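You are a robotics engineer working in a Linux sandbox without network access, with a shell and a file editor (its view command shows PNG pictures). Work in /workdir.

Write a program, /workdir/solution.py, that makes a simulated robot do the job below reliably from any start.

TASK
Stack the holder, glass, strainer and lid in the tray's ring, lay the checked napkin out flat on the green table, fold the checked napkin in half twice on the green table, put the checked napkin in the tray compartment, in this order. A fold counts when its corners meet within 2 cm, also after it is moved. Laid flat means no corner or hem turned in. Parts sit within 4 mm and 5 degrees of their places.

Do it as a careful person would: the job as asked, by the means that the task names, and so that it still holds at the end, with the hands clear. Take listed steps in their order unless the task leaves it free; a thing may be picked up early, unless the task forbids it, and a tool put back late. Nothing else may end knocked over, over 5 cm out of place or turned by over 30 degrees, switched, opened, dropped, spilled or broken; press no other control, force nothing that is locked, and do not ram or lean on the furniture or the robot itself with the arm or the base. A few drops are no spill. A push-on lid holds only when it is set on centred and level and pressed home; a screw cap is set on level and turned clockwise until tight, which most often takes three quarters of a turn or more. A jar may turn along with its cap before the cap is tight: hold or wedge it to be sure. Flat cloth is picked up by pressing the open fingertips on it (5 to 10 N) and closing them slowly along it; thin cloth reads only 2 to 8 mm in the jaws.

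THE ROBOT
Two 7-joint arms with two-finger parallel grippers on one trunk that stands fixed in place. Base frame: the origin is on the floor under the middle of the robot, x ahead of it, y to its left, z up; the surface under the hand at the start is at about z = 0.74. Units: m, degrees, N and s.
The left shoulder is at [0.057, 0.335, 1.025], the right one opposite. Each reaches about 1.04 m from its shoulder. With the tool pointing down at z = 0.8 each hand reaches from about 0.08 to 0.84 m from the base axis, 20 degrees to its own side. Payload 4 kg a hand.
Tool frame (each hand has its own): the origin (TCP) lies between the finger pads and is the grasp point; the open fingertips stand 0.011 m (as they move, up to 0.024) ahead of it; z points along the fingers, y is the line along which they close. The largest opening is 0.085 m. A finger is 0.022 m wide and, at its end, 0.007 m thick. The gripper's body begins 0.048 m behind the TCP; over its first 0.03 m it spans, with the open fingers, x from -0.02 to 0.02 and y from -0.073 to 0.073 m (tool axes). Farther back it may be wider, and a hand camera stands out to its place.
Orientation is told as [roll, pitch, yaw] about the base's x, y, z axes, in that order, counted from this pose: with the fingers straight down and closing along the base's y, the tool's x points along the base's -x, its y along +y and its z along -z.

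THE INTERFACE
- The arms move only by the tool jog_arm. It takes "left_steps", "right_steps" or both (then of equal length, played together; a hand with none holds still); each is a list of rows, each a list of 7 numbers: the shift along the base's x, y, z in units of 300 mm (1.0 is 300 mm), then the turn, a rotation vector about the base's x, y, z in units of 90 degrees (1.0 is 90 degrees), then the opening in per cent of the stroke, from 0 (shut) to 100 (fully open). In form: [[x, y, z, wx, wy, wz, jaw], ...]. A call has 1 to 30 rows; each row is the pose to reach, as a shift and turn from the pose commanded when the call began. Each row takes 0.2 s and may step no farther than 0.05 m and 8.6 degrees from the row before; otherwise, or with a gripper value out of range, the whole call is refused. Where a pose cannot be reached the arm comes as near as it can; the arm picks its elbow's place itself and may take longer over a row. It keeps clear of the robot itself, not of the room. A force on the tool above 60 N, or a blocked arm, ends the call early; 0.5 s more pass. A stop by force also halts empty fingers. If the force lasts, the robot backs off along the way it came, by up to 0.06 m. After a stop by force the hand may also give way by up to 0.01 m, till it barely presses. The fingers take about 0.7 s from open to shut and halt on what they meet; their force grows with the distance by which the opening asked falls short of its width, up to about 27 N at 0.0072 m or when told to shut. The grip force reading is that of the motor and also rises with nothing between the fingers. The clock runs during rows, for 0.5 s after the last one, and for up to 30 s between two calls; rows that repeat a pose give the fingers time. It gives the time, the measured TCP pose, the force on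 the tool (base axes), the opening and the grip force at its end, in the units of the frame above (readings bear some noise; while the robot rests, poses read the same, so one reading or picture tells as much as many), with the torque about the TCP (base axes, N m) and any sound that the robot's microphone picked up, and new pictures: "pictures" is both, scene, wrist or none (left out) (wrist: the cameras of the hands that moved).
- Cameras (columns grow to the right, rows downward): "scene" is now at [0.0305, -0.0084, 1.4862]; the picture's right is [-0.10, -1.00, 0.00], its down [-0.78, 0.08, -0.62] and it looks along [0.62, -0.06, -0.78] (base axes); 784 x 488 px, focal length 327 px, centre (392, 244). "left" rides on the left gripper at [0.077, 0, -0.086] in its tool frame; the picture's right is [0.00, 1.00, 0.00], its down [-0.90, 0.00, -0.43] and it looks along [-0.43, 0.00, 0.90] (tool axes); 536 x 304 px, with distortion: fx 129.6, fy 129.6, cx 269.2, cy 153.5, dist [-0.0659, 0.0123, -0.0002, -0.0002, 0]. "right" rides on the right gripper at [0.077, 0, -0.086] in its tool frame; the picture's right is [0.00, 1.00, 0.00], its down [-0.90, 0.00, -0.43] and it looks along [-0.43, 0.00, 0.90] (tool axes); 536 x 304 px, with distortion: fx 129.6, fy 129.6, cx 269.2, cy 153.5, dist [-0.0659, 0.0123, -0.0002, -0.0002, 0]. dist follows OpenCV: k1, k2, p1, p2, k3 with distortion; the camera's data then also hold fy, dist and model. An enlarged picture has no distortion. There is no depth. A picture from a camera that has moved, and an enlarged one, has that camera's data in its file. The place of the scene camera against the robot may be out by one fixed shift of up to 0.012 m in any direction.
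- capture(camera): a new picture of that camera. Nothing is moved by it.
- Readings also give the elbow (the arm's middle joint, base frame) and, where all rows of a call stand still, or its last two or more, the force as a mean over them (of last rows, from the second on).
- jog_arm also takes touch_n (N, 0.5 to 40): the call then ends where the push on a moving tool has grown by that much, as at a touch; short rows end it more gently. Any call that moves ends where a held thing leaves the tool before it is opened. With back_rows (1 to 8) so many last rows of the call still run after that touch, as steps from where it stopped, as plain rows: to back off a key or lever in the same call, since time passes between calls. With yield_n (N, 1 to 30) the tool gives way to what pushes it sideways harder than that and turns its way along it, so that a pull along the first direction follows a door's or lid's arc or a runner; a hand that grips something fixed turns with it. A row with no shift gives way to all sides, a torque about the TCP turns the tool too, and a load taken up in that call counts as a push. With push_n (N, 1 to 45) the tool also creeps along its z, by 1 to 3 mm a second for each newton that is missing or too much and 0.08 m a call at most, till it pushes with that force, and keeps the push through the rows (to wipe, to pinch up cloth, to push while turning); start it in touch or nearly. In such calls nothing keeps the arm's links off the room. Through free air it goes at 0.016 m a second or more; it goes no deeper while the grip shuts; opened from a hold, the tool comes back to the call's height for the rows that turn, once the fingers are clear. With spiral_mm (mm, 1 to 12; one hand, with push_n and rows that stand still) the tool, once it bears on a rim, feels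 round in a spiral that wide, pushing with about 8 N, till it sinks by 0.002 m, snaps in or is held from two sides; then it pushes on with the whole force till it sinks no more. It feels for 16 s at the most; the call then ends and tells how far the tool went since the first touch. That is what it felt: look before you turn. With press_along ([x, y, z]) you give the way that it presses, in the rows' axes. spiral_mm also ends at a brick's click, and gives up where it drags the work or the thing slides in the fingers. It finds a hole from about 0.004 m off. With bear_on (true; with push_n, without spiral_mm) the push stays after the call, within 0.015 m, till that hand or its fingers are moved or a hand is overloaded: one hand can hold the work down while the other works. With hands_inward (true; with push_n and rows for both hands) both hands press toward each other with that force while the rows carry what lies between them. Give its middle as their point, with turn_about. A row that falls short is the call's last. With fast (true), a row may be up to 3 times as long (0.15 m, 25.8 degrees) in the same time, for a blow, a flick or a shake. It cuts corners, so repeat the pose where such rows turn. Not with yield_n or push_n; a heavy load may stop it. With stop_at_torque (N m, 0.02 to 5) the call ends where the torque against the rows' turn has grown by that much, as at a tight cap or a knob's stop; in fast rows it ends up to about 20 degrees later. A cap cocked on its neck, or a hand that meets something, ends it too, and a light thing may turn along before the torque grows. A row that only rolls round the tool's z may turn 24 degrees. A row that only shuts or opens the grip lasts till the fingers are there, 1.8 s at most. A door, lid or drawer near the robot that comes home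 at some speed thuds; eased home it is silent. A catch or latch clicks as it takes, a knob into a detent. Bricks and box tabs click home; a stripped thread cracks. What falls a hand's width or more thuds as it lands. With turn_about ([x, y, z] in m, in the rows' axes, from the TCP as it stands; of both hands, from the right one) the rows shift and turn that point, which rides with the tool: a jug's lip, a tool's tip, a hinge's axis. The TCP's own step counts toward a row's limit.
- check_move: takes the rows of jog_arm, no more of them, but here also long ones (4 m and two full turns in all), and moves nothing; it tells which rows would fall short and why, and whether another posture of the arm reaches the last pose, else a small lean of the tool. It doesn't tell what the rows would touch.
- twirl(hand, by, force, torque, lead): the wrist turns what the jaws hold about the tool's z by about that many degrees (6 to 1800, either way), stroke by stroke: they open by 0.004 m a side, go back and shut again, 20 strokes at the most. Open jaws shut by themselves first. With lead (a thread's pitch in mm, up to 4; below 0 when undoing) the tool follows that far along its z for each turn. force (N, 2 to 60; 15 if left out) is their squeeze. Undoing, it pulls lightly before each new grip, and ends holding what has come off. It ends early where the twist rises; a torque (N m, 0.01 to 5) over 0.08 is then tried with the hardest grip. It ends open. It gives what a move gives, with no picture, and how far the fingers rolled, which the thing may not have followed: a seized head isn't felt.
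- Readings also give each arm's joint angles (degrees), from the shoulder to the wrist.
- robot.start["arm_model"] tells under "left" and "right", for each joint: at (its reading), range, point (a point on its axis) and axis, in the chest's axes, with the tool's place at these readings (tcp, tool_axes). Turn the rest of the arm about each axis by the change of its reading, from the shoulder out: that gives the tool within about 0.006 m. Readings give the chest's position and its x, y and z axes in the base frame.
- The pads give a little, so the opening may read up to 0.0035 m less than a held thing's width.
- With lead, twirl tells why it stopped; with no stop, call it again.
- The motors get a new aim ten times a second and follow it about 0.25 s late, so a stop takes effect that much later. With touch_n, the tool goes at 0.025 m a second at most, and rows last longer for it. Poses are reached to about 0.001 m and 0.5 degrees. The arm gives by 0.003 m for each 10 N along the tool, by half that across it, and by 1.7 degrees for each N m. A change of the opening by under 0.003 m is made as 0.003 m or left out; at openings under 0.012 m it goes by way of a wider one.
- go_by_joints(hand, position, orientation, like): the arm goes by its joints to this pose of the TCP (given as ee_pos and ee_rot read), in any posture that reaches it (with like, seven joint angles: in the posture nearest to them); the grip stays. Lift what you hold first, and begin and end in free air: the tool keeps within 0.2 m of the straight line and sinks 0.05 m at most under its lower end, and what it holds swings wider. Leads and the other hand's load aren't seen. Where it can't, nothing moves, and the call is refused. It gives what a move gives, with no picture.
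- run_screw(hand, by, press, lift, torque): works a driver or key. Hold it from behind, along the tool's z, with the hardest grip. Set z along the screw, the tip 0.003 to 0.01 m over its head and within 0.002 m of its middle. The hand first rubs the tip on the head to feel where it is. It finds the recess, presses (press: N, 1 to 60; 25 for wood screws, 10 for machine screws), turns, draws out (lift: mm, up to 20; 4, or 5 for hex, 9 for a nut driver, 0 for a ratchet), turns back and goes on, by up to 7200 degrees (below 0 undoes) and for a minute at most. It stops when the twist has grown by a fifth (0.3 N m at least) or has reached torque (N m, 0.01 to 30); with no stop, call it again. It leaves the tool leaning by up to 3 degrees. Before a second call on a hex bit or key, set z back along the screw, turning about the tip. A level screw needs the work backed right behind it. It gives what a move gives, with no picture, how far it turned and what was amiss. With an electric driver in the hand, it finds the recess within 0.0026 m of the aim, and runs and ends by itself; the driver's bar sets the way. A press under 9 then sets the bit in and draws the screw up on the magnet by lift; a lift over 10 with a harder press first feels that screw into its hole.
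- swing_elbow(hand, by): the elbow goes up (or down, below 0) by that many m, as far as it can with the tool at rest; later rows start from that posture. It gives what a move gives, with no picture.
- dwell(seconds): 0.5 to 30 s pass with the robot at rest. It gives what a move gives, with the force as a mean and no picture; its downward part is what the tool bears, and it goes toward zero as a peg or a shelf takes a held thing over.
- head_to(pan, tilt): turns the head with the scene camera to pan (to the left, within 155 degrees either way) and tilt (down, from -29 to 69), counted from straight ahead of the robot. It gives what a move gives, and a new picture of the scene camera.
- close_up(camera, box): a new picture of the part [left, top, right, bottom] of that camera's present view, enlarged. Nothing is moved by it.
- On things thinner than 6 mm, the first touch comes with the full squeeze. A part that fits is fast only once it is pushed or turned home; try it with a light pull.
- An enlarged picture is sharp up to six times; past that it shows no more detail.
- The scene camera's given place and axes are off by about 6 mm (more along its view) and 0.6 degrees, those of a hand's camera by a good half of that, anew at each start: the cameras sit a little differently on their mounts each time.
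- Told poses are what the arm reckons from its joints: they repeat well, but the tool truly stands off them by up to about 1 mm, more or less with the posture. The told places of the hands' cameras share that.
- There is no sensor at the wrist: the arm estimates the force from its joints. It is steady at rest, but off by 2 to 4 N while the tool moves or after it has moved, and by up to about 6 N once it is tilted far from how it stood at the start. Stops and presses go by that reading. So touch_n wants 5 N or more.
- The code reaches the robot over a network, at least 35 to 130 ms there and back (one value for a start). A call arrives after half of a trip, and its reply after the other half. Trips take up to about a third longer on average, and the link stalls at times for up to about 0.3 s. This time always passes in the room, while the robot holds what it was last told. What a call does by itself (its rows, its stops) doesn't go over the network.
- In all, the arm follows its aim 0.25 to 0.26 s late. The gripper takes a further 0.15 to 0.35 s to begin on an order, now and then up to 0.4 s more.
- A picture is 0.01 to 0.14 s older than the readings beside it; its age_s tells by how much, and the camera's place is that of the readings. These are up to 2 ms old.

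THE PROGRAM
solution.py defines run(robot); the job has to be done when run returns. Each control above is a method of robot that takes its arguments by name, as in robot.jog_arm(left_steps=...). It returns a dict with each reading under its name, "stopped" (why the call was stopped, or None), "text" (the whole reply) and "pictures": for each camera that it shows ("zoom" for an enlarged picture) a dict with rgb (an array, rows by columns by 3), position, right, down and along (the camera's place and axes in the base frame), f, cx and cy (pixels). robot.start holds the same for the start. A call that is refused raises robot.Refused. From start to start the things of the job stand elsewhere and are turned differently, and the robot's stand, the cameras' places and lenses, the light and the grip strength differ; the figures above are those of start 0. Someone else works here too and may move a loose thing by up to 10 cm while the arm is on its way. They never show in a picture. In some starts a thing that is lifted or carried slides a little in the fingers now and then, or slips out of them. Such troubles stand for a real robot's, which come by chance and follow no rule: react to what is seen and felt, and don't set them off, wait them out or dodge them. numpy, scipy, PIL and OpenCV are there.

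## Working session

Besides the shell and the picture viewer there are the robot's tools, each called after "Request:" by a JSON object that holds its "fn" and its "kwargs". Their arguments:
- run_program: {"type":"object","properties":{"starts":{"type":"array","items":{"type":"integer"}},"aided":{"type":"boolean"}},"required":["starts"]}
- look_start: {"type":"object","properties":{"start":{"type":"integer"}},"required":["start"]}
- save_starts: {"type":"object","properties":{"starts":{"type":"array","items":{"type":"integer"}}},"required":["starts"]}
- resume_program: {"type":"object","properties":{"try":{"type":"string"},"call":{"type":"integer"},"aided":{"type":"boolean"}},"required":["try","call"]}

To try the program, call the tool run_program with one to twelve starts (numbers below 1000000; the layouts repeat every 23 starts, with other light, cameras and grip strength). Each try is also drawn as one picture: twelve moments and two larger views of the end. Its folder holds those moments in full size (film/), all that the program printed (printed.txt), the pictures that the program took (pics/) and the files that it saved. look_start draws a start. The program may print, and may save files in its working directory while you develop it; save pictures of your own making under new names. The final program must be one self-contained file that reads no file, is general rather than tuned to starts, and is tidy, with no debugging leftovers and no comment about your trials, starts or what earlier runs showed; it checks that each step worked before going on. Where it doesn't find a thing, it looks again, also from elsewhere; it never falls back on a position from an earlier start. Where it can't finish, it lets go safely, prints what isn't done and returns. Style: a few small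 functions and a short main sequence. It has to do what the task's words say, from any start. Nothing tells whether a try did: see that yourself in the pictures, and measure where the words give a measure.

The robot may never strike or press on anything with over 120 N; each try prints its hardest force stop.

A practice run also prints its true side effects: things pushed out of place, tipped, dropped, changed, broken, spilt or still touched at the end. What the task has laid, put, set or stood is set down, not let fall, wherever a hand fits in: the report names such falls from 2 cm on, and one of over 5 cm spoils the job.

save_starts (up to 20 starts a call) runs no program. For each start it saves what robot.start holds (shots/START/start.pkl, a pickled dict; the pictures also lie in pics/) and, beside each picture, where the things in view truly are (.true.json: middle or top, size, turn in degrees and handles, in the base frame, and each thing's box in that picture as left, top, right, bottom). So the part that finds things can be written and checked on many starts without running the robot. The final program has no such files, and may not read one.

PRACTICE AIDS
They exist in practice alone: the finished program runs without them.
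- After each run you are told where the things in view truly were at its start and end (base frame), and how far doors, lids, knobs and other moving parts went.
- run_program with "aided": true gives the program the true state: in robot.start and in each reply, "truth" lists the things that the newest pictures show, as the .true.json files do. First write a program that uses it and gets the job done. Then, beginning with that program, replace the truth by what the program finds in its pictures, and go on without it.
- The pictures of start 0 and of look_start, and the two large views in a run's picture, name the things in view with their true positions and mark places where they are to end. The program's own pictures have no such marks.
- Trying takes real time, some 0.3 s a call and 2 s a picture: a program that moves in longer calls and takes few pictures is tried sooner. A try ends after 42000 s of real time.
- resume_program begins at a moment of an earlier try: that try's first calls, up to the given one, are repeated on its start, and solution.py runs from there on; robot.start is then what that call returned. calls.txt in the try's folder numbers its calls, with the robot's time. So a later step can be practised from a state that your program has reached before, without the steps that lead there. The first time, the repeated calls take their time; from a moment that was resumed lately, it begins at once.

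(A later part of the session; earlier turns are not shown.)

View /tmp/a.png

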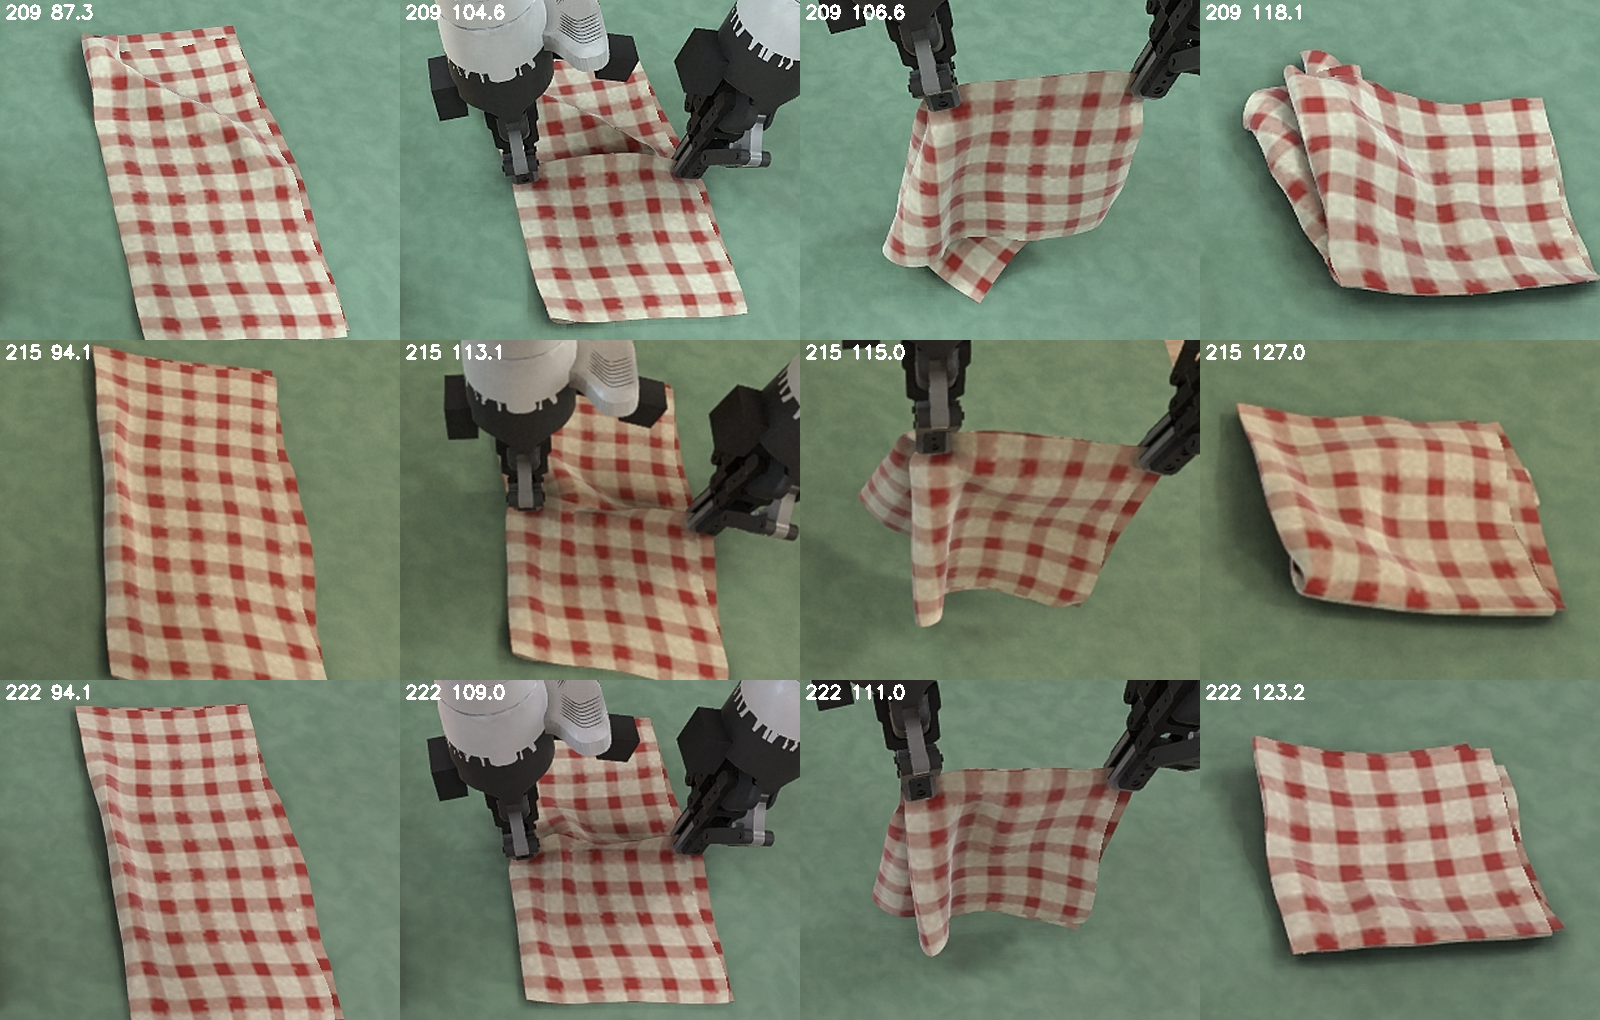

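```bash
cd /workdir/src; cat core.py napkin.py main.py
```

```text
from collections import namedtuple
from contextlib import suppress
from itertools import cycle, product

import cv2
import numpy as np
from scipy.ndimage import gaussian_filter1d
from scipy.optimize import least_squares
from scipy.spatial.transform import Rotation

HANDS = ("left", "right")
UP = np.array([0.0, 0.0, 1.0])
TABLE = 0.74
STROKE = 0.085
WRIST = 0.3095
SHOULDER = {"left": np.array([0.057, 0.335, 1.025]), "right": np.array([0.057, -0.335, 1.025])}
FINGERS_DOWN = np.diag([-1.0, 1.0, -1.0])


class Trouble(Exception):
    """A step did not work out."""


class Slipped(Trouble):
    """What a hand held has left it."""


# ---------------------------------------------------------------- geometry

def norm(v):
    return np.linalg.norm(v, axis=-1)


def unit(v):
    v = np.asarray(v, float)
    return v / (norm(v)[..., None] + 1e-12)


def level(v):
    return np.asarray(v, float) * [1, 1, 0]


def heading(v):
    return np.degrees(np.arctan2(v[1], v[0]))


def towards(degrees):
    return np.array([np.cos(np.radians(degrees)), np.sin(np.radians(degrees)), 0.0])


def leftward(way):
    return np.cross(UP, way)


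def turn(axis, degrees):
    return Rotation.from_rotvec(unit(axis) * np.radians(degrees)).as_matrix()


def angle(a, b):
    return np.degrees(np.arccos(np.clip(unit(a) @ unit(b), -1, 1)))


def tool(yaw, pitch=0.0):
    """Tool axes: fingers down, turned by yaw, leaning to the camera's side by pitch."""
    return turn(UP, yaw) @ FINGERS_DOWN @ turn([0, 1, 0], pitch)


def bearing(hand, point):
    return heading(point - SHOULDER[hand])


def wrap(degrees):
    return (degrees + 180) % 360 - 180


def align(a, b):
    """The smallest turn that takes direction a to direction b."""
    return turn(np.cross(a, b), angle(a, b))


def yaw_of(axes):
    return heading(-(align(axes[:, 2], -UP) @ axes)[:, 0])


def twist(hand, position, axes):
    """About how far the last joint stands from the middle of its range."""
    return wrap(bearing(hand, position) - 180 - yaw_of(axes))


def stretch(hand, position, axes):
    """Distance from shoulder to wrist."""
    return norm(position - WRIST * axes[:, 2] - SHOULDER[hand])


def reachable(hand, position, axes):
    return 0.255 < stretch(hand, position, axes) < 0.712 and abs(twist(hand, position, axes)) < 150


def fingertips(width):
    """How far the fingertips stand ahead of the TCP at this opening."""
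    return 0.0245 - 0.0135 * (width / STROKE) ** 2.2


TIP = fingertips(0)


def within_reach(hand, tip, axes, hinge=None):
    """These axes, leaning from or to the shoulder as far as it takes to get the shut fingertips to tip."""
    hinge = -leftward(level(tip - SHOULDER[hand])) if hinge is None else hinge
    for lean in sorted(range(-20, 56), key=abs):
        leaning = turn(hinge, lean) @ axes
        if 0.275 < stretch(hand, tip - TIP * leaning[:, 2], leaning) < 0.703:
            return leaning
    return axes


def aloft(hand, point, axes, height):
    """The pose that has the fingertips at this height over point."""
    tip = level(point) + UP * height
    axes = within_reach(hand, tip, axes)
    return tip - TIP * axes[:, 2], axes


# ---------------------------------------------------------------- arms

class Arms:
    """Moves the hands along straight lines and keeps the newest readings."""

    def __init__(self, robot):
        self.robot = robot
        self.state = robot.start
        self.jaw = {h: min(100.0, 100 * self.width(h) / STROKE) for h in HANDS}

    def pose(self, hand):
        axes = Rotation.from_euler("xyz", self.state[hand + "_ee_rot"], degrees=True).as_matrix()
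        return np.array(self.state[hand + "_ee_pos"], float), axes @ FINGERS_DOWN

    def width(self, hand):
        return self.state[hand + "_gripper_width"]

    def wait(self, seconds):
        self.state = self.robot.dwell(seconds=seconds)

    def rows(self, paths, step, swing):
        """Cuts paths of (position, axes, jaw) into rows; None keeps a value."""
        now = {h: (*self.pose(h), self.jaw[h]) for h in paths}
        rows = {h: [] for h in paths}
        for points in zip(*paths.values()):
            goal = {h: [old if new is None else new for old, new in zip(now[h], (*p, None, None, None))]
                    for h, p in zip(paths, points)}
            spin = {h: Rotation.from_matrix(goal[h][1] @ now[h][1].T).as_rotvec() for h in paths}
            need = max(max(norm(goal[h][0] - now[h][0]) / step, np.degrees(norm(spin[h])) / swing) for h in paths)
            count = max(1, int(np.ceil(need - 1e-6)))
            for h in paths:
                (p, axes, jaw), (p1, _, jaw1) = now[h], goal[h]
                rows[h] += [(p + t * (p1 - p), Rotation.from_rotvec(t * spin[h]).as_matrix() @ axes, jaw + t * (jaw1 - jaw))
                            for t in np.arange(1, count + 1) / count]
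            now = goal
        return rows

    def go(self, paths, step=0.045, swing=8.0, **options):
        """Plays the paths of one or both hands together; tells why it stopped early, if it did."""
        rows = self.rows(paths, step, swing)
        while any(rows.values()):
            steps = {}
            for h in rows:
                p0, axes0 = self.pose(h)
                steps[h] = np.array([[*(p - p0) / 0.3, *Rotation.from_matrix(axes @ axes0.T).as_rotvec() / (np.pi / 2),
                                      np.clip(jaw, 0, 100)] for p, axes, jaw in rows[h][:30]])
            count = min(int(np.cumprod(norm(s[:, 3:6]) < 1.75).sum()) for s in steps.values())
            self.state = self.robot.jog_arm(**{h + "_steps": s[:count].tolist() for h, s in steps.items()}, **options)
            for h in rows:
                self.jaw[h] = rows[h][count - 1][2]
                rows[h] = rows[h][count:]
            if "left the tool" in (self.state["stopped"] or ""):
                raise Slipped("what the hand held has slipped out")
            if self.state["stopped"] or "out of reach" in self.state["text"]:
                return self.state["stopped"] or "out of reach"
        return None

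    def follow(self, paths, step):
        """Plays paths to their end, passing over rows that fall short; tells whether the hands got there."""
        rows = self.rows(paths, step, 8.0)
        while self.go(rows):
            nearest = sum(norm([row[0] for row in rows[h]] - self.pose(h)[0]) for h in rows).argmin()
            rows = {h: rows[h][nearest + 1:] for h in rows}
        return all(norm(self.pose(h)[0] - paths[h][-1][0]) < 0.02 for h in paths)

    def raise_elbows(self):
        """Sets elbows upright that have sunk towards the other arm."""
        for hand, side in zip(HANDS, (1, -1)):
            position, axes = self.pose(hand)
            outward = side * leftward(unit(level(position - WRIST * axes[:, 2] - SHOULDER[hand])))
            if (self.state[hand + "_elbow"] - SHOULDER[hand]) @ outward < -0.05:
                with suppress(self.robot.Refused):
                    self.state = self.robot.swing_elbow(hand=hand, by=0.3)

    def move(self, hand, position=None, axes=None, jaw=None, **options):
        return self.go({hand: [(position, axes, jaw)]}, **options)

    def arrived(self, hand, position, axes):
        p, now = self.pose(hand)
        return norm(p - position) < 0.005 and Rotation.from_matrix(axes @ now.T).magnitude() < 0.05

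    def route(self, hand, position, axes, jaw):
        """A straight path that turns the hand the way round that its last joint allows."""
        p0, axes0 = self.pose(hand)
        joint = self.state[hand + "_joint angles"][6] * (1 if hand == "left" else -1)
        twist0 = joint + wrap(twist(hand, p0, axes0) - joint)
        spin = wrap(bearing(hand, position) - bearing(hand, p0)) - twist(hand, position, axes) + twist0
        lean0, lean1 = (Rotation.from_matrix(align(-UP, a[:, 2])).as_rotvec() for a in (axes0, axes))
        count = int(max(norm(position - p0) / 0.044, (abs(spin) + np.degrees(norm(lean1 - lean0))) / 7.9)) + 1
        return [(p0 + t * (position - p0),
                 Rotation.from_rotvec(lean0 + t * (lean1 - lean0)).as_matrix() @ tool(yaw_of(axes0) + t * spin), jaw)
                for t in np.arange(1, count + 1) / count]

    def travel(self, goals, jaw=None):
        """Takes hands through free air to their (position, axes)."""
        paths = {h: self.route(h, *goal, jaw) for h, goal in goals.items()}
        count = max(map(len, paths.values()))
        self.go({h: path + path[-1:] * (count - len(path)) for h, path in paths.items()})
        for hand, (position, axes) in goals.items():
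            if not self.arrived(hand, position, axes):
                self.go({hand: self.route(hand, position, axes, jaw)})
            if not self.arrived(hand, position, axes):
                self.change_posture(hand, position, axes)

    def change_posture(self, hand, position, axes):
        side = 1 if hand == "left" else -1
        like = [-side * bearing(hand, position), 35, 0, 80, 0, 65, side * twist(hand, position, axes)]
        orientation = Rotation.from_matrix(axes @ FINGERS_DOWN).as_euler("xyz", degrees=True)
        try:
            self.state = self.robot.go_by_joints(hand=hand, position=position.tolist(),
                                                 orientation=orientation.tolist(), like=[float(q) for q in like])
        except self.robot.Refused:
            raise Trouble(f"the {hand} hand cannot get where it is needed") from None


# ---------------------------------------------------------------- seeing the napkin

SIDE = 0.314
CHECK = 0.0291
OFF_MIDDLE = 0.19
CLOTH = TABLE + 0.001


class Napkin:
    """The napkin's outline, with its corners in the order near left, near right, far right, far left.

    Places on the cloth are counted in checks, with whole numbers on the red stripes.
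    """

    def __init__(self, view, outline):
        self.view, self.outline = view, outline
        self.share = cv2.contourArea(np.float32(outline[:, :2])) / SIDE ** 2
        hull = outline[cv2.convexHull(np.float32(outline[:, :2]), returnPoints=False)[:, 0]]
        quads = [widest_quad(hull, start) for start in range(0, 90, 15)]
        corners = max(quads, key=lambda quad: cv2.contourArea(np.float32(quad[:, :2])))
        self.centre = corners.mean(0)
        diagonals = np.array([towards(135 + 90 * k) for k in range(4)])
        self.corners = max((np.roll(corners, k, 0) for k in range(4)),
                           key=lambda c: (unit(c - self.centre) * diagonals).sum() - 8 * max(0, 0.24 - norm(c[1] - c[2])))

    def span(self, point, way):
        """Where the line through point along way enters and leaves the cloth."""
        near = self.outline[np.abs((self.outline - point) @ leftward(way)) < 0.012]
        along = (near - point) @ way
        middle = (along.min() + along.max()) / 2
        return point + way * np.median(along[along < middle]), point + way * np.median(along[along >= middle])

    def ruler(self, k):
        """Points along the side from corner k, and the count of checks at each."""
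        a, b = self.corners[k], self.corners[(k + 1) % 4]
        way, t = unit(b - a), np.arange(0, norm(b - a), 0.001)
        points = a + t[:, None] * way
        red = stripes(self.view, points, leftward(way))
        wave = (red - red.mean()) * np.exp(-2j * np.pi * t / CHECK) * np.clip(np.minimum(t, t[-1] - t) / 0.008, 0, 1)
        return points, t / CHECK + np.unwrap(np.angle(gaussian_filter1d(wave, 20, mode="constant"))) / (2 * np.pi)

    def middle_mark(self, k):
        """Where the middle of this side and of the opposite one falls: a little before or behind a stripe."""
        marks = [sign * self.ruler(side)[1][[0, -1]].mean() for sign, side in ((1, k), (-1, (k + 2) % 4))]
        return np.copysign(OFF_MIDDLE, np.sin(2 * np.pi * np.array(marks)).sum())

    def halfway(self, k, mark):
        """The point near the middle of the side from corner k where the checks show this mark."""
        points, checks = self.ruler(k)
        return points[np.abs(checks - mark - np.round(checks[[0, -1]].mean() - mark)).argmin()]

    def sharpness(self, k):
        """How far corner k stands out from the hems beside it; a corner that is turned in is blunt."""
        near = self.outline[np.abs(norm(self.outline - self.corners[k]) - 0.014) < 0.002] - self.corners[k]
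        inward = unit(inset(self.corners, k, 1) - self.corners[k])
        sides = [near[near @ leftward(inward) * sign > 0] @ inward for sign in (1, -1)]
        return np.mean([side.mean() if len(side) else 0 for side in sides])

    def flat(self):
        """Whether the whole area, all the checks along each hem and four sharp corners show."""
        return self.share > 0.955 and all(np.ptp(self.ruler(k)[1]) > 10.4 and self.sharpness(k) > 0.0072 for k in range(4))

    def still_in(self, view):
        """Whether a newer view shows no table where the cloth was."""
        inside = self.outline + 0.007 * unit(self.centre - self.outline)
        return np.mean(redness(view.sample(view.project(inside))) < 0.1) < 0.07


def inset(corners, k, depth):
    return corners[k] + depth * (unit(corners[(k + 1) % 4] - corners[k]) + unit(corners[k - 1] - corners[k]))


def widest_quad(hull, start):
    """Four points of the hull, anticlockwise, that enclose as much as any near them."""
    quad = np.array([hull[(hull @ towards(start + 90 * k)).argmax()] for k in range(4)])
    for k in list(range(4)) * 3:
        quad[k] = hull[(hull @ leftward(quad[k - 1] - quad[(k + 1) % 4])).argmax()]
    return quad


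def spot_napkin(view, z=CLOTH):
    """The patch of red checks, if all of it is in view."""
    red = redness(view.image)
    cloth = cv2.morphologyEx(np.uint8((red > 0.17) & (blueness(view.image) > -0.14)), cv2.MORPH_OPEN, np.ones((5, 5)))
    checks = np.uint8((red > 0.75) & (cloth > 0))
    count, labels = cv2.connectedComponents(cloth)
    votes = np.bincount(labels[checks > 0], minlength=count)
    if votes.max() < 150:
        return None
    patch = np.uint8(labels == votes.argmax())
    pixels = max(cv2.findContours(patch, cv2.RETR_EXTERNAL, cv2.CHAIN_APPROX_NONE)[0], key=len)[:, 0]
    outline = view.onto(pixels, z)
    unchecked = cv2.distanceTransform(1 - checks, cv2.DIST_L2, 3)[patch > 0].max() / view.scale(outline[0])
    if pixels.min() < 2 or (pixels.max(0) > np.array(patch.shape[::-1]) - 3).any() or unchecked > 0.05:
        return None
    return Napkin(view, outline)


def stripes(view, points, aside):
    """How red the cloth is beside each point, over the width of one check."""
    band = points[:, None] + np.arange(0.01, 0.01 + CHECK, 0.002)[:, None] * aside
    return np.nan_to_num(redness(view.sample(view.project(band)))).mean(1)


def way_to_mark(view, point, way, aside, mark):
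    """How far it is along way from point to the nearest place where the checks show this mark."""
    t = np.arange(-1, 1, 0.02)
    wave = stripes(view, point + CHECK * t[:, None] * way, aside) * (1 + np.cos(np.pi * t))
    return CHECK * np.angle((wave * np.exp(2j * np.pi * (t + mark))).sum()) / (2 * np.pi)


def cloth_edge(view, point, inward):
    """Where the cloth begins on the line through point; None if that is not near."""
    t = np.arange(-0.016, 0.0161, 0.0005)
    band = point + t[:, None, None] * inward + np.linspace(-0.018, 0.018, 13)[:, None] * leftward(inward)
    red = redness(view.sample(view.project(band)))
    table = np.median(red[:4])
    covered = (red > table + 0.13).mean(1)
    if not abs(table) < 0.12 or covered[:4].mean() > 0.2 or covered[-4:].mean() < 0.8:
        return None
    return point + inward * (t[-1] - 0.0005 * covered.sum())


def table_front(view, tray):
    """The x of the table's near edge to the right of the tray."""
    grid = plan_grid(0.002, TABLE, (0.15, tray[1] - 0.5), (tray[0], tray[1] - 0.15))
    green = np.abs(redness(view.sample(view.project(grid)))) < 0.12
    solid = cv2.erode(np.uint8(green), np.ones((9, 1)), anchor=(0, 0)).mean(1) > 0.3
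    return grid[solid.argmax(), 0, 0]


# ---------------------------------------------------------------- the job

def let_go_safely(arms):
    """Sets down whatever the hands hold and lifts them clear."""
    holding = [h for h in HANDS if arms.jaw[h] < 1 and arms.width(h) > 0.0008]
    with suppress(Slipped):
        arms.go({h: [(level(arms.pose(h)[0]) + UP * (TABLE + 0.03),)] for h in holding}, step=0.005, touch_n=6)
    arms.go({h: [(None, None, min(100, 100 * (arms.width(h) + 0.02) / STROKE))] for h in holding})
    arms.go({h: [(arms.pose(h)[0] + UP * max(0, 0.96 - arms.pose(h)[0][2]),)] for h in HANDS})


def steps(arms, eyes):
    """Does the job, pausing after each of its steps."""
    stacker = Stacker(arms, eyes, survey(arms, eyes))
    yield stacker.build()
    folder = Folder(arms, eyes, stacker.tray)
    yield folder.lay_flat()
    yield folder.fold_once()
    yield folder.fold_again()
    yield folder.put_away()
    yield stacker.check()


def run(robot):
    arms = Arms(robot)
    left_to_do = ["the stack", "laying the napkin flat", "the first fold", "the second fold", "putting the napkin away",
                  "the last check of the stack"]
    try:
        for _ in steps(arms, Eyes(robot, arms)):
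            left_to_do.pop(0)
        print("The job is done.")
    except (Trouble, robot.Refused) as trouble:
        print(f"Stopped: {trouble}. Not done: {', '.join(left_to_do)}.")
        let_go_safely(arms)
```

```bash
cd /workdir/src; cat dbg.py lay.py xe.py xs.py; cat rs.sh sc.sh tb.py sheet.py
```

```text
import pickle, time, traceback
def truth(r): return {t['name']:t for t in r.get('truth',[])}
def show(a,h,tag=''):
    l=a.state; print(f"{l['time_s']} {tag} {h} p={l[h+'_ee_pos']} r={l[h+'_ee_rot']} F={l[h+'_force']} w={l[h+'_gripper_width']} g={l[h+'_gripper_force']}")
def pack(pic):
    d={k:v for k,v in pic.items() if k!='rgb'}; d['png']=cv2.imencode('.png',pic['rgb'])[1]; return d
np.set_printoptions(precision=4,suppress=True,linewidth=170)
NAMES={'holder':'glass holder','glass':'tea glass','strainer':'tea strainer','lid':'strainer lid','ring':'tea tray'}
LOG={'pics':[],'notes':[]}; TRUTH={}; G={}
def now(): return G['arms'].state['time_s']
def spy(robot):
    orig=robot.close_up
    class R:
        def __getattr__(s,k): return getattr(robot,k)
        def close_up(s,**kw):
            r=orig(**kw); d=pack(r['pictures']['zoom']); d.update(cam=kw['camera'],box=kw['box'],truth=truth(r),t=now()); LOG['pics'].append(d); TRUTH.update(truth(r)); return r
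        def jog_arm(s,**kw):
            r=robot.jog_arm(**kw)
            if r['stopped'] and 'touch_n' not in kw: print(r['time_s'],'  STOP',r['stopped'][:160])
            for x in r['text'].split('\n'):
                if 'reach' in x or 'sound' in x.lower() or 'left the' in x: print(r['time_s'],'  !',x[:160])
            return r
        def swing_elbow(s,**kw):
            e=G['arms'].state[kw['hand']+'_elbow']; r=robot.swing_elbow(**kw); print(now(),'  elbow',kw['hand'],np.round(e,2),np.round(r[kw['hand']+'_elbow'],2)); return r
        def go_by_joints(s,**kw): print(now(),'  BY JOINTS',kw['hand']); return robot.go_by_joints(**kw)
    TRUTH.update(truth(robot.start)); LOG['truth0']=dict(TRUTH); LOG['start']={k:pack(v) for k,v in robot.start['pictures'].items()}
    return R()
def hook(owner,name,after=None,before=None):
    get,put=(owner.__getitem__,owner.__setitem__) if isinstance(owner,dict) else (lambda k:getattr(owner,k),lambda k,v:setattr(owner,k,v))
    f=get(name)
    def g(*a,**k):
        if before: before(*a,**k)
        r=f(*a,**k)
        if after:
            try: after(r,*a,**k)
            except Exception: traceback.print_exc()
        return r
    put(name,g)
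def note(tag,part,ref=None):
    t=TRUTH.get(NAMES[part.shape.name])
    LOG['notes'].append(dict(tag=tag,name=part.shape.name,n=len(LOG['pics']),foot=part.foot,axis=part.axis,truth=t,pose=G['arms'].pose('left'),ref=ref))
    print(f"{now()} {tag} {part.shape.name} mid {part.middle} tilt {angle(part.axis,UP):.1f} sc {part.score:.2f}",'' if part.handle is None else 'h %.0f'%heading(part.handle),'' if ref is None else f'off {np.round((part.foot-ref)*1000,1)}','| true',t and (t.get('centre'),t.get('tilt'),t.get('yaw')))
def dump():
    LOG.update(fix=G['eyes'].fix,green=G['eyes'].green)
    if 'f' in G: LOG.update(tray=G['f'].tray,marks=G['f'].marks)
    pickle.dump(LOG,open('log.pkl','wb'))
def corners():
    t=TRUTH.get('checked napkin')
    if not t: return None,''
    c=np.array(t['own_corners']); return c,f"true {c.tolist()} sides {np.round(norm(c-np.roll(c,-1,0))*1000)} diag {np.round(norm(c[:2]-c[2:])*1000)} top {t['top_z']} open {t['lies_open']}"
def seen(n,f):
    c,txt=corners(); LOG['notes'].append(dict(tag='look',name='napkin',n=len(LOG['pics']),corners=n.corners,truth=TRUTH.get('checked napkin')))
    e='' if c is None or n.share<0.53 else np.round([(q-c[norm(c-q).argmin()])[:2]*1000 for q in n.corners]).astype(int).tolist()
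    print(f"{now()} look {txt}\n      seen {np.round(n.corners[:,:2],3).tolist() if c is None or n.share<0.53 else ''} share {n.share:.3f} err {e} checks {[round(float(np.ptp(n.ruler(k)[1])),2) for k in range(4)]} sharp {[round(float(n.sharpness(k))*1000,1) for k in range(4)]}")
def peek(f,tag):
    f.eyes.look('scene',f.middle+[0,0.05,0.04],0.25); c,txt=corners()
    LOG['notes'].append(dict(tag=tag,name='napkin',n=len(LOG['pics']),corners=None,truth=TRUTH.get('checked napkin'))); print(now(),tag,txt); return c
def pinched(r,f,holds,*a,**k):
    A=f.arms; hs=list(holds); way=unit(holds['right'][0]-holds['left'][0]) if len(hs)==2 else towards(-90)
    print(now(),'pinch',r,[(A.width(h),A.state[h+'_gripper_force'],A.state[h+'_force'][2]) for h in hs],'drift',[round(float((f.tips(h)-holds[h][0])@leftward(way))*1000,1) for h in hs])
    c=peek(f,'pinched')
    if c is not None: print('      along',np.round((c-f.tips('left'))@leftward(way)*1000).tolist())
    if len(hs)==1: rel('scooped')
def rel(tag):
    c,_=corners()
    if c is None: return
    d=lambda a,b:np.round((c[a]-c[b])*1000).astype(int).tolist()
    print(f'>> {tag}: c3-c0 {d(3,0)} c2-c1 {d(2,1)} c1-c0 {d(1,0)} c2-c0 {d(2,0)} max {round(max(norm(a-b) for a in c for b in c)*1000)}')
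def sighted(r,f,ends,mark,*a):
    print(now(),'sight',mark,'shift',None if r is None else [np.round((a-b)[:2]*1000,1).tolist() for a,b in zip(r,ends)],'ends',None if r is None else np.round(r,4)[:,:2].tolist())
    if r is not None and norm(r[0]-r[1])<0.2:
        v=G['view']; w=unit(r[0]-r[1]); hem=f.marks[0]-5.34
        s=[way_to_mark(v,r[1]+0.045*w,w,sg*leftward(w),hem+0.045/CHECK) for sg in (1,-1)]; print('      stagger',np.round(np.array(s)*1000,1))
def swung(r,f,stations,**k):
    if k.get('pull') and len(stations)>1: peek(f,'hang'); rel('hang'); print('      grips',[(f.arms.width(h),f.arms.state[h+'_gripper_force']) for h in HANDS])
def watch(arms,tray):
    st=Sighting(Shape('s',[(34,0),(34,132)],[(1,1)],(1,1),[(0,1)]*3,clear=True),on_tray(tray,RING_PLACE),UP); rows=arms.rows
    def spied(paths,step,swing):
        r=rows(paths,step,swing)
        for h in r:
            g=min(st.gap(hand_points(p,a,j/100*STROKE)) for p,a,j in r[h])
            if g<0.028: print(f'{now()}   NEAR stack {h} {g:.3f}')
        return r
    arms.rows=spied
def hooks():
    g=globals()
    hook(Arms,'__init__',lambda r,a,*_:G.update(arms=a)); hook(Eyes,'__init__',lambda r,e,*_:G.update(eyes=e))
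    hook(Eyes,'look',lambda r,*a:G.update(view=r))
    hook(g,'survey',lambda r,a,e:print(now(),'tray',r,{k:np.round(v*1000,1).tolist() for k,v in e.fix.items()},(TRUTH.get('tea tray') or {}).get('centre')))
    hook(g,'fit_tray',lambda r,v,k=None:G.setdefault('trays',[]).append(r and np.round(r[0]*[1000,1000,1],1).tolist()))
    hook(Stacker,'build',lambda r,s:print('trays',G['trays']))
    hook(g,'measure',lambda r,p,*a:note('measure',r,p.foot)); hook(g,'spot',lambda r,*a:note('spot',r))
    hook(Stacker,'pick',lambda r,s,p,h,a:show(s.arms,'left',('picked' if r else 'MISSED')+(' top' if h is p.shape.hold else ' WAIST')))
    hook(Stacker,'lower',lambda r,s,p:show(s.arms,'left','lowered' if r else 'NOT HOME'))
    hook(Stacker,'seated',lambda r,s,sh,*a:print(now(),'seated',sh.name,r,'real',round(time.time()-G['t0'])))
    hook(Folder,'__init__',lambda r,f,a,e,t:(G.update(f=f),watch(a,t),print('front',f.front,'left',f.left)))
    hook(Folder,'look',seen); hook(Folder,'gather',pinched); hook(Folder,'sight',sighted); hook(Folder,'swing',swung)
    hook(Folder,'press_on',lambda r,*a:r or print(now(),'MOVED'))
    for k in ('lay_flat','fold_once','fold_again','put_away'): hook(Folder,k,lambda r,f,k=k:(print(now(),'==',k,'done; real',round(time.time()-G['t0'])),k=='lay_flat' or rel(k)))
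def resume(robot,run):
    import glob
    o=pickle.load(open(glob.glob(f'/workdir/runs/{run}*/log.pkl')[0],'rb'))
    st=dict(robot.dwell(seconds=0.5)); st['pictures']={c:robot.capture(camera=c)['pictures'][c] for c in CAMERAS}
    robot.start=st; arms=Arms(robot); eyes=Eyes(robot,arms); eyes.fix=o['fix']; eyes.green=o['green']
    return arms,eyes,o
job=run
def run(robot):
    G['t0']=time.time(); robot=spy(robot); hooks()
    try: dev(robot)
    except Trouble as e: print('TROUBLE',e)
    finally: dump(); print('real',time.time()-G['t0'])
def dev(robot): job(robot)
def folder(robot,run,look=True):
    arms,eyes,o=resume(robot,run); sb=Folder.stand_back; Folder.stand_back=lambda s:None
    tf=table_front; globals()['table_front']=lambda v,t:round((t[0]-0.205)/0.025)*0.025-0.002
    f=Folder(arms,eyes,o['tray']); Folder.stand_back=sb; f.marks=o['marks']
    if look: f.look()
    return f

import builtins
def print(*a,**k):
    t=' '.join(map(str,a)); open('full.txt','a').write(t+'\n')
    if G.get('quiet',True) and (' true [' in t or '| true' in t or t.startswith(('front','      along'))) and not t.startswith('>>'): return
    builtins.print(t)
def variant():
    import glob
    done=''.join(open(p).read() for p in glob.glob('/workdir/runs/0[3-9]*/printed.txt')+glob.glob('/workdir/runs/[1-9]*/printed.txt'))
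    for k,v in V.items():
        if f'VARIANT {k} ' not in done: print('VARIANT',k,v); return v
    raise Trouble('no variant left')
def stage(f,tag,wrist=False):
    peek(f,tag); c,_=corners(); L,R=f.tips('left'),f.tips('right'); w=unit(level(R-L)); n=leftward(w)
    if c is None: return
    d=lambda a,b:np.round(np.array([(c[a]-c[b])@w,(c[a]-c[b])@n,c[a][2]-c[b][2]])*1000).astype(int).tolist()
    lean=[[round(float(np.degrees(np.arcsin(f.arms.pose(h)[1][:,2]@u)))) for u in (w,n)] for h in HANDS]
    print(f">> {tag}: c3-c0 {d(3,0)} c2-c1 {d(2,1)} back {np.round((L-c)@n*1000).astype(int).tolist()} z {np.round((c[:,2]-TABLE)*1000).astype(int).tolist()} lean {lean}")
    if wrist:
        for h in HANDS: f.eyes.look(h)
LAYOUTS=np.array([[0.632,-0.328],[0.562,-0.107],[0.634,-0.294],[0.639,-0.208],[0.623,-0.239],[0.629,-0.196],[0.642,-0.208],[0.581,-0.125],[0.64,-0.091],[0.666,-0.23],[0.713,-0.197],[0.706,-0.291],[0.677,-0.258],[0.675,-0.157],[0.684,-0.291],[0.603,-0.328],[0.626,-0.146],[0.685,-0.264],[0.634,-0.264],[0.518,-0.161],[0.615,-0.303],[0.604,-0.194],[0.597,-0.297]])
def layout(): return int(norm(LAYOUTS-LOG['truth0']['checked napkin']['centre'][:2]).argmin())
def print(*a,**k):
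    t=' '.join(map(str,a)); open('full.txt','a').write(t+'\n')
    if t.startswith(('TROUBLE','Stopped','The job')): builtins.print(t[:200])
def packet(f,tag,way,look=True):
    if look: peek(f,tag)
    c,_=corners(); a=-towards(way); s=leftward(a)
    d=[[int(round(1000*(c[k]-c[0])@u)) for k in (3,2,1)] for u in (a,s)]
    print(f'## {tag} along {d[0]} lat {d[1]} max {round(max(norm(p-q) for p in c for q in c)*1000)}')
def cloth_only(robot):
    arms=Arms(robot); eyes=Eyes(robot,arms); st=Stacker(arms,eyes,survey(arms,eyes)); st.find_ring(); st.rise()
    return Folder(arms,eyes,st.tray)
def tracer():
    def after(r,a,paths,*x,**k):
        if G.get('trace') and paths: print('   trace',now(),[(round(a.jaw[h]),round(a.width(h)*1e4),round(a.state[h+'_gripper_force']),round(a.state[h+'_force'][2]),round(float((a.pose(h)[0]+a.pose(h)[1][:,2]*fingertips(a.width(h)))[2]*1000-740),1)) for h in HANDS])
    hook(Arms,'go',after)
    hook(Folder,'gather',lambda *a,**k:G.update(trace=False),lambda *a,**k:G.update(trace=True))
def pick(order,**factors):
    L=layout(); k=order.index(L); v={n:x[k%len(x)] for n,x in factors.items()}; print('## layout',L,v); return v
def dev(robot):
    v=pick([7,8,9,12,2,1,13,3,14,15,16,18],roll=[43,57],dx=[0,0,2,2],side=[0,25,-25]); tracer()
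    f=cloth_only(robot); f.lay_flat(); f.fold_once(); pi,ld,ga=f.pinch,f.lay_down,f.gather
    f.pinch=lambda holds,*a:pi({h:(p+[v['dx']/(1000 if h=='right' else 2000),0,0],x) for h,(p,x) in holds.items()},*a)
    f.lay_down=lambda end,way,ahead,first,last:ld(end+[0.003*(v['roll']-43),0,0],way,ahead,first,(v['roll'],)*2)
    def g3(holds,*a):
        r=ga(holds,*a)
        if len(holds)==1: packet(f,'scooped',180,False)
        return r
    f.gather=g3
    try: f.fold_again()
    finally: packet(f,'fold2',180,False)
    sp=Napkin.span; Napkin.span=lambda n,p,w:sp(n,p-leftward(w)*v['side']/1000,w)
    try: f.put_away()
    finally: packet(f,'final',85,False)
def filming(f,edge):
    f.arms.travel({'right':(level(edge)+[0,-0.14,0.90],tool(-270,-50))},jaw=100); f.arms.move('right',level(edge)+[0,-0.14,0.805])
    def after(r,a,paths,*x,**k):
        if G.get('trace') and paths: f.eyes.look('right',level(edge)+[0.015,0,0.75],0.035); c,_=corners(); print('   c',None if c is None else np.round((c[[0,3,2,1],:2]-G['c'][[0,3,2,1],:2])*1000).astype(int).T.tolist())
    hook(Arms,'go',after)
def scoop2(f,ahead,stages,inside=0.018,force=8):
    """stages: lists of (inner finger shift, jaw, roll)"""
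    A=f.arms; corners=f.napkin.corners
    ahead=max(-leftward(unit(np.roll(corners,-1,0)-corners)),key=lambda o:o@ahead)
    edge,axes=f.napkin.span(f.napkin.centre,ahead)[1],tool(heading(ahead)+90)
    axes=within_reach('left',edge+0.04*UP,axes,ahead)
    f.hover({'left':(edge,axes)},50,0.81); edge=cloth_edge(f.eyes.look('left',edge,0.05),edge,-ahead)
    def pose(inner,jaw,roll):
        x=turn(leftward(ahead),roll)@axes; w=jaw/100*STROKE; y=x[:,1]*np.sign(x[:,1]@ahead)
        return inner+y*w/2-x[:,2]*fingertips(w),x,jaw
    def inner():
        p,x=A.pose('left'); w=A.jaw['left']/100*STROKE; return p+x[:,2]*fingertips(w)-x[:,1]*np.sign(x[:,1]@ahead)*w/2
    s0=stages[0][0]; at=level(edge)-inside*ahead; G['trace']=True
    A.go({'left':[pose(at+UP*0.775,*s0[1:])]}); off=max(0,A.state['left_force'][2])
    A.go({'left':[pose(at+UP*(TABLE+0.007),*s0[1:])]},step=0.021)
    for st in stages:
        z=inner()[2]
        A.go({'left':[pose(at+UP*z-ahead*s/1000+0.001*(k%2==0)*leftward(ahead),j,r) for k,(s,j,r) in enumerate(st)]},push_n=force+off,press_along=[0,0,-1])
    A.go({'left':[(A.pose('left')[0]+0.003*UP,),(None,None,0)]}); G['trace']=False
    return ahead
#!/bin/sh
cd /workdir/runs; for d in $1*; do echo "$d $(grep -E '^## layout' $d/full.txt | cut -c4-) f1 $(grep '>> fold_once' $d/full.txt | cut -c15- | sed 's/c1-c0.*//') w $(grep -E ' pinch ' $d/full.txt | sed 's/^[0-9.]* pinch //; s/drift.*//; s/(0\.00\([0-9]*\), \([0-9]*\)[^)]*)/\1@\2/g; s/True //' | tr -d '\n')"; echo "      $(grep -E '^## (fold2|scooped|final)|TROUBLE|^Stopped' $d/full.txt | cut -c1-90 | sed 's/^## //' | tr '\n' '|')"; done
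#!/bin/sh
date; grep -vE 'true \[|seen|>> |^front' /workdir/runs/$1*/full.txt | sed 's/np.float64//g; s/, (\(100\|30\).*//' | cut -c1-150 | tr '\n' '|' | sed 's/|   c/ c/g' | tr '|' '\n'; cd /workdir/src; python3 - <<EOT
exec(open('sheet.py').read())
sheet(['$1'],cols=3,size=(500,260),cams=('right',))
EOT
import glob,re,sys,numpy as np
np.set_printoptions(linewidth=200)
def vecs(l): return np.array([eval(x) for x in re.findall(r'\[[^\[\]]*\]',l)])
def load(d):
    L=open(d+'/full.txt').read().split('\n'); o={}
    i=[k for k,l in enumerate(L) if l.startswith('>> fold_once')]
    if not i: return None
    o['f1']=vecs(L[i[0]]); rest=L[i[0]:]
    g=lambda p:[l for l in rest if p in l]
    if not g('>> hang') or not g('>> fold_again'): return None
    o['hang']=vecs(g('>> hang')[-1]); o['f2']=vecs(g('>> fold_again')[0])
    o['w']=[round(x[0]*1e4) for x in eval(g('grips')[-1].split('grips')[1])]; o['g']=round(max(x[1] for x in eval(g('grips')[-1].split('grips')[1])))
    o['pin']=eval(g('      along')[0].split('along')[1]); o['top']=re.search(r'top ([\d.]+)',g('pinched true')[0]).group(1)
    o['top1']=re.search(r'top ([\d.]+)',[l for l in L[:i[0]] if 'look true' in l][-1]).group(1)
    fin=g('>> put_away') or g('## final'); o['fin']=fin[0].split('max')[1] if fin else '-'
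    return o
if __name__=='__main__':
    for p in sys.argv[1:]:
        for d in sorted(glob.glob(f'/workdir/runs/{p}*')):
            o=load(d)
            if o: print(d[14:].replace('start',''),'f1y',o['f1'][:2,1],'top',o['top1'],o['top'],'w',o['w'],o['g'],'pin',np.int0(o['pin']) if 0 else [int(x) for x in o['pin']],'hang dz',o['hang'][:2,2],'dy',o['hang'][:2,1],'sep',o['hang'][2,0],'f2 al',o['f2'][:2,0],o['f2'][2,0],'fin',o['fin'])
exec(open('lg.py').read())
def sheet(runs,t0=0,t1=1e9,cols=3,size=(520,325),crop=0.12,cams=CAMERAS):
    ims=[]
    for r in runs:
        P=loadlog(r)['pics']; last=None
        for p in P:
            if t0<p['t']<t1 and p['cam'] in cams and (p['cam'],p['t'])!=last:
                im=unpack(p)['rgb']; h,w=im.shape[:2]; last=p['cam'],p['t']
                if p['cam']=='scene': im=im[int(h*crop):int(h*(1-crop)),int(w*crop):int(w*(1-crop))]
                im=cv2.resize(im,size,interpolation=cv2.INTER_AREA); cv2.putText(im,f"{r} {p['t']}",(5,18),0,0.6,(255,255,255),2); ims.append(im)
    mont(ims,cols,'/tmp/a.png',size); print(len(ims))
def shots(r,ts,crop=0.1,size=(480,400)):
    o=loadlog(r); out=[]
    for p in o['pics']:
        if any(abs(p['t']-t)<0.35 for t in ts):
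            im=unpack(p)['rgb']; h,w=im.shape[:2]; im=cv2.resize(im[int(h*crop):int(h*(1-crop)),int(w*crop):int(w*(1-crop))],size,interpolation=cv2.INTER_AREA); cv2.putText(im,f"{r} {p['cam']} {p['t']}",(5,18),0,0.6,(255,255,255),2); out.append(im)
    return out
```

```bash
cd /workdir/src; ./rs.sh 088 | cut -c1-230; echo; for s in 208 219 214; do echo == $s; sed -n '/## fold2/,$p' ../runs/088_start$s/full.txt | grep -vE 'true \[|seen|along' | sed 's/np.float64//g; s/, (\(100\|30\).*//' | cut -c1-170 | head -30; done
```

```text
088_start208 layout 1 {'roll': 57, 'dx': 0, 'side': -25} f1 c3-c0 [-1, -3, -1] c2-c1 [2, 1, 0]  w [2@12, 2@41] [24@42, 52@11] False [(0.026, 0.2, 0.0)] False [(0.026, 0.0, 0.3)] False [(0.026, 0.0, 0.3)] 
      fold2 along [6, 4, 0] lat [4, 8, 0] max 10|scooped along [6, 3, -2] lat [5, 9, 1] max 10|scooped along [6, 3, -2] lat [5, 9, 1] max 10|scooped along [5, 2, -2] lat [5, 9, 0] max 10|final along [-5, -9, 0] lat [5, 1, -2] max 
088_start209 layout 2 {'roll': 43, 'dx': 0, 'side': 25} f1 c3-c0 [4, -3, 0] c2-c1 [15, -3, -2]  w [19@43, 16@43] [29@11, 19@16] 
      fold2 along [-20, 55, 2] lat [146, 135, -3] max 151|TROUBLE the second fold has not come out even|
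088_start210 layout 3 {'roll': 57, 'dx': 2, 'side': 25} f1 c3-c0 [-2, -3, -1] c2-c1 [1, 0, -1]  w [2@44, 2@43] [36@5, 52@9] [32@30] 
      fold2 along [6, 7, 5] lat [-2, 11, 6] max 14|scooped along [6, 6, 6] lat [-1, 12, 7] max 14|final along [3, 1, 2] lat [0, 13, 12] max 15|
088_start214 layout 7 {'roll': 43, 'dx': 0, 'side': 0} f1 c3-c0 [5, -3, 0] c2-c1 [6, 1, -1]  w [21@41, 36@4] [21@37, 27@42] [53@7] 
      fold2 along [2, 3, 0] lat [0, 0, 3] max 5|scooped along [3, 3, 2] lat [1, 1, 4] max 6|final along [0, -4, -4] lat [1, 7, 9] max 10|
088_start215 layout 8 {'roll': 57, 'dx': 0, 'side': 25} f1 c3-c0 [1, -1, 0] c2-c1 [8, 2, 0]  w [2@35, 2@36] [2@7, 36@10] [16@30] 
      fold2 along [65, 63, 61] lat [17, 30, 21] max 70|scooped along [70, 69, 66] lat [17, 28, 20] max 74|final along [18, 15, -1] lat [9, 30, 21] max 34|
088_start216 layout 9 {'roll': 43, 'dx': 2, 'side': -25} f1 c3-c0 [1, -3, 0] c2-c1 [2, 0, -1]  w [27@5, 19@28] [49@4, 57@6] [35@19] 
      fold2 along [8, 10, 9] lat [1, 9, 4] max 14|scooped along [8, 9, 9] lat [2, 9, 5] max 13|final along [2, 2, 0] lat [1, 10, 9] max 11|
088_start219 layout 12 {'roll': 57, 'dx': 2, 'side': 0} f1 c3-c0 [-1, -8, -1] c2-c1 [2, 1, -2]  w [21@26, 21@27] [49@5, 35@26] [63@3] 
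      fold2 along [12, 10, 7] lat [1, 8, -1] max 13|scooped along [13, 10, -9] lat [3, 9, 1] max 22|final along [5, 1, -30] lat [1, 13, -6] max 36|
088_start220 layout 13 {'roll': 43, 'dx': 2, 'side': 0} f1 c3-c0 [1, -5, 0] c2-c1 [3, 1, -3]  w [21@32, 21@33] [73@10, 46@4] [21@13] 
      fold2 along [13, 19, 17] lat [5, 10, 10] max 22|scooped along [12, 18, 16] lat [5, 11, 11] max 21|final along [9, 14, 0] lat [6, 10, 5] max 18|
088_start221 layout 14 {'roll': 43, 'dx': 0, 'side': -25} f1 c3-c0 [-5, -2, -1] c2-c1 [1, 0, -1]  w [2@41, 2@40] [24@41, 59@5] [33@31] 
      fold2 along [13, 13, 9] lat [5, 13, 1] max 18|scooped along [13, 13, 10] lat [5, 14, 2] max 19|final along [3, 3, 0] lat [2, 12, 4] max 13|
088_start222 layout 15 {'roll': 57, 'dx': 0, 'side': 0} f1 c3-c0 [0, -7, 0] c2-c1 [3, 0, -1]  w [25@4, 2@22] [28@21, 48@5] [31@15] 
      fold2 along [16, 17, 12] lat [8, 20, 7] max 26|scooped along [16, 17, 12] lat [9, 20, 8] max 26|final along [7, 3, 1] lat [11, 24, 14] max 25|TROUBLE the napkin does not lie folded in the compartment|
088_start223 layout 16 {'roll': 43, 'dx': 2, 'side': 25} f1 c3-c0 [1, -10, 1] c2-c1 [2, 1, -4]  w [19@21, 32@3] [53@4, 67@3] [79@2] 
      fold2 along [10, 12, 9] lat [3, 11, 1] max 17|scooped along [10, 13, 10] lat [3, 11, 2] max 17|final along [6, 4, 5] lat [3, 13, 5] max 14|
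088_start225 layout 18 {'roll': 57, 'dx': 2, 'side': -25} f1 c3-c0 [0, -5, 0] c2-c1 [0, 2, -1]  w [2@33, 2@33] [35@10, 32@33] [29@34] 
      fold2 along [3, 1, 3] lat [-4, 7, 4] max 12|scooped along [3, 1, 3] lat [-3, 7, 5] max 11|final along [1, -3, -1] lat [-1, 10, 9] max 12|TROUBLE the napkin does not lie folded in the compartment|

== 208
   trace 149.8 [(26, 208, 1, 9, 5.2)
   trace 151.4 [(18, 140, 6, 9, 5.8)
   trace 152.4 [(10, 112, 20, 10, 5.8)
154.4   STOP stopped in row 2 (left hand): the held thing left the tool; the commanded pose is now the measured one
154.4   ! stopped in row 2 (left hand): the held thing left the tool; the commanded pose is now the measured one
   trace 156.1 [(30, 260, 0, 0, 40.2)
156.1 pinch False [(0.026, 0.2, 0.0)] drift [22.1]
>> scooped: c3-c0 [6, 5, 0] c2-c1 [5, 8, 1] c1-c0 [-2, 1, 3] c2-c0 [3, 9, 4] max 10
   trace 177.9 [(26, 228, 1, 8, 4.9)
   trace 179.4 [(18, 128, 0, 9, 5.5)
   trace 181.0 [(10, 68, 0, 8, 5.7)
   trace 186.8 [(0, 0, 17, 6, 5.9)
   trace 188.7 [(30, 260, 0, 0, 36.9)
188.7 pinch False [(0.026, 0.0, 0.3)] drift [24.2]
>> scooped: c3-c0 [6, 5, 0] c2-c1 [5, 8, 1] c1-c0 [-2, 1, 3] c2-c0 [3, 9, 4] max 10
   trace 212.0 [(26, 224, 1, 7, 5.0)
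   trace 213.5 [(18, 128, 0, 9, 5.9)
   trace 215.0 [(10, 68, 0, 8, 5.9)
   trace 220.8 [(0, 0, 17, 6, 6.6)
   trace 222.4 [(30, 260, 0, 0, 34.4)
222.4 pinch False [(0.026, 0.0, 0.3)] drift [22.5]
>> scooped: c3-c0 [5, 5, 0] c2-c1 [4, 9, 1] c1-c0 [-2, 0, 3] c2-c0 [2, 9, 4] max 10
TROUBLE the fingers do not get hold of the folded napkin
real 1571.2204127311707
== 219
   trace 133.7 [(26, 206, 1, 9, 5.0)
   trace 135.2 [(18, 136, 1, 8, 5.4)
   trace 136.1 [(10, 63, 3, 9, 4.9)
   trace 141.9 [(0, 63, 3, 6, 5.0)
141.9 pinch True [(0.0063, 3.4, 6.3)] drift [22.7]
>> scooped: c3-c0 [13, 3, 0] c2-c1 [19, 8, -2] c1-c0 [-9, 1, 4] c2-c0 [10, 9, 2] max 22
154.9 == put_away done; real 1124
>> put_away: c3-c0 [1, -5, 0] c2-c1 [16, -32, -2] c1-c0 [-3, 30, 4] c2-c0 [13, -2, 2] max 36
real 1124.212261915207
== 214
   trace 152.5 [(26, 229, 1, 6, 3.3)
   trace 154.0 [(18, 155, 1, 8, 3.6)
   trace 155.7 [(10, 57, 8, 10, 4.3)
   trace 161.5 [(0, 53, 8, 6, 4.5)
161.5 pinch True [(0.0053, 7.9, 6.3)] drift [22.2]
>> scooped: c3-c0 [3, 1, 0] c2-c1 [1, -3, -1] c1-c0 [2, 4, 4] c2-c0 [3, 1, 3] max 6
175.7 == put_away done; real 1381
>> put_away: c3-c0 [1, 0, 0] c2-c1 [-2, 0, -2] c1-c0 [9, 3, 4] c2-c0 [7, 3, 2] max 10
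real 1381.182254076004
```

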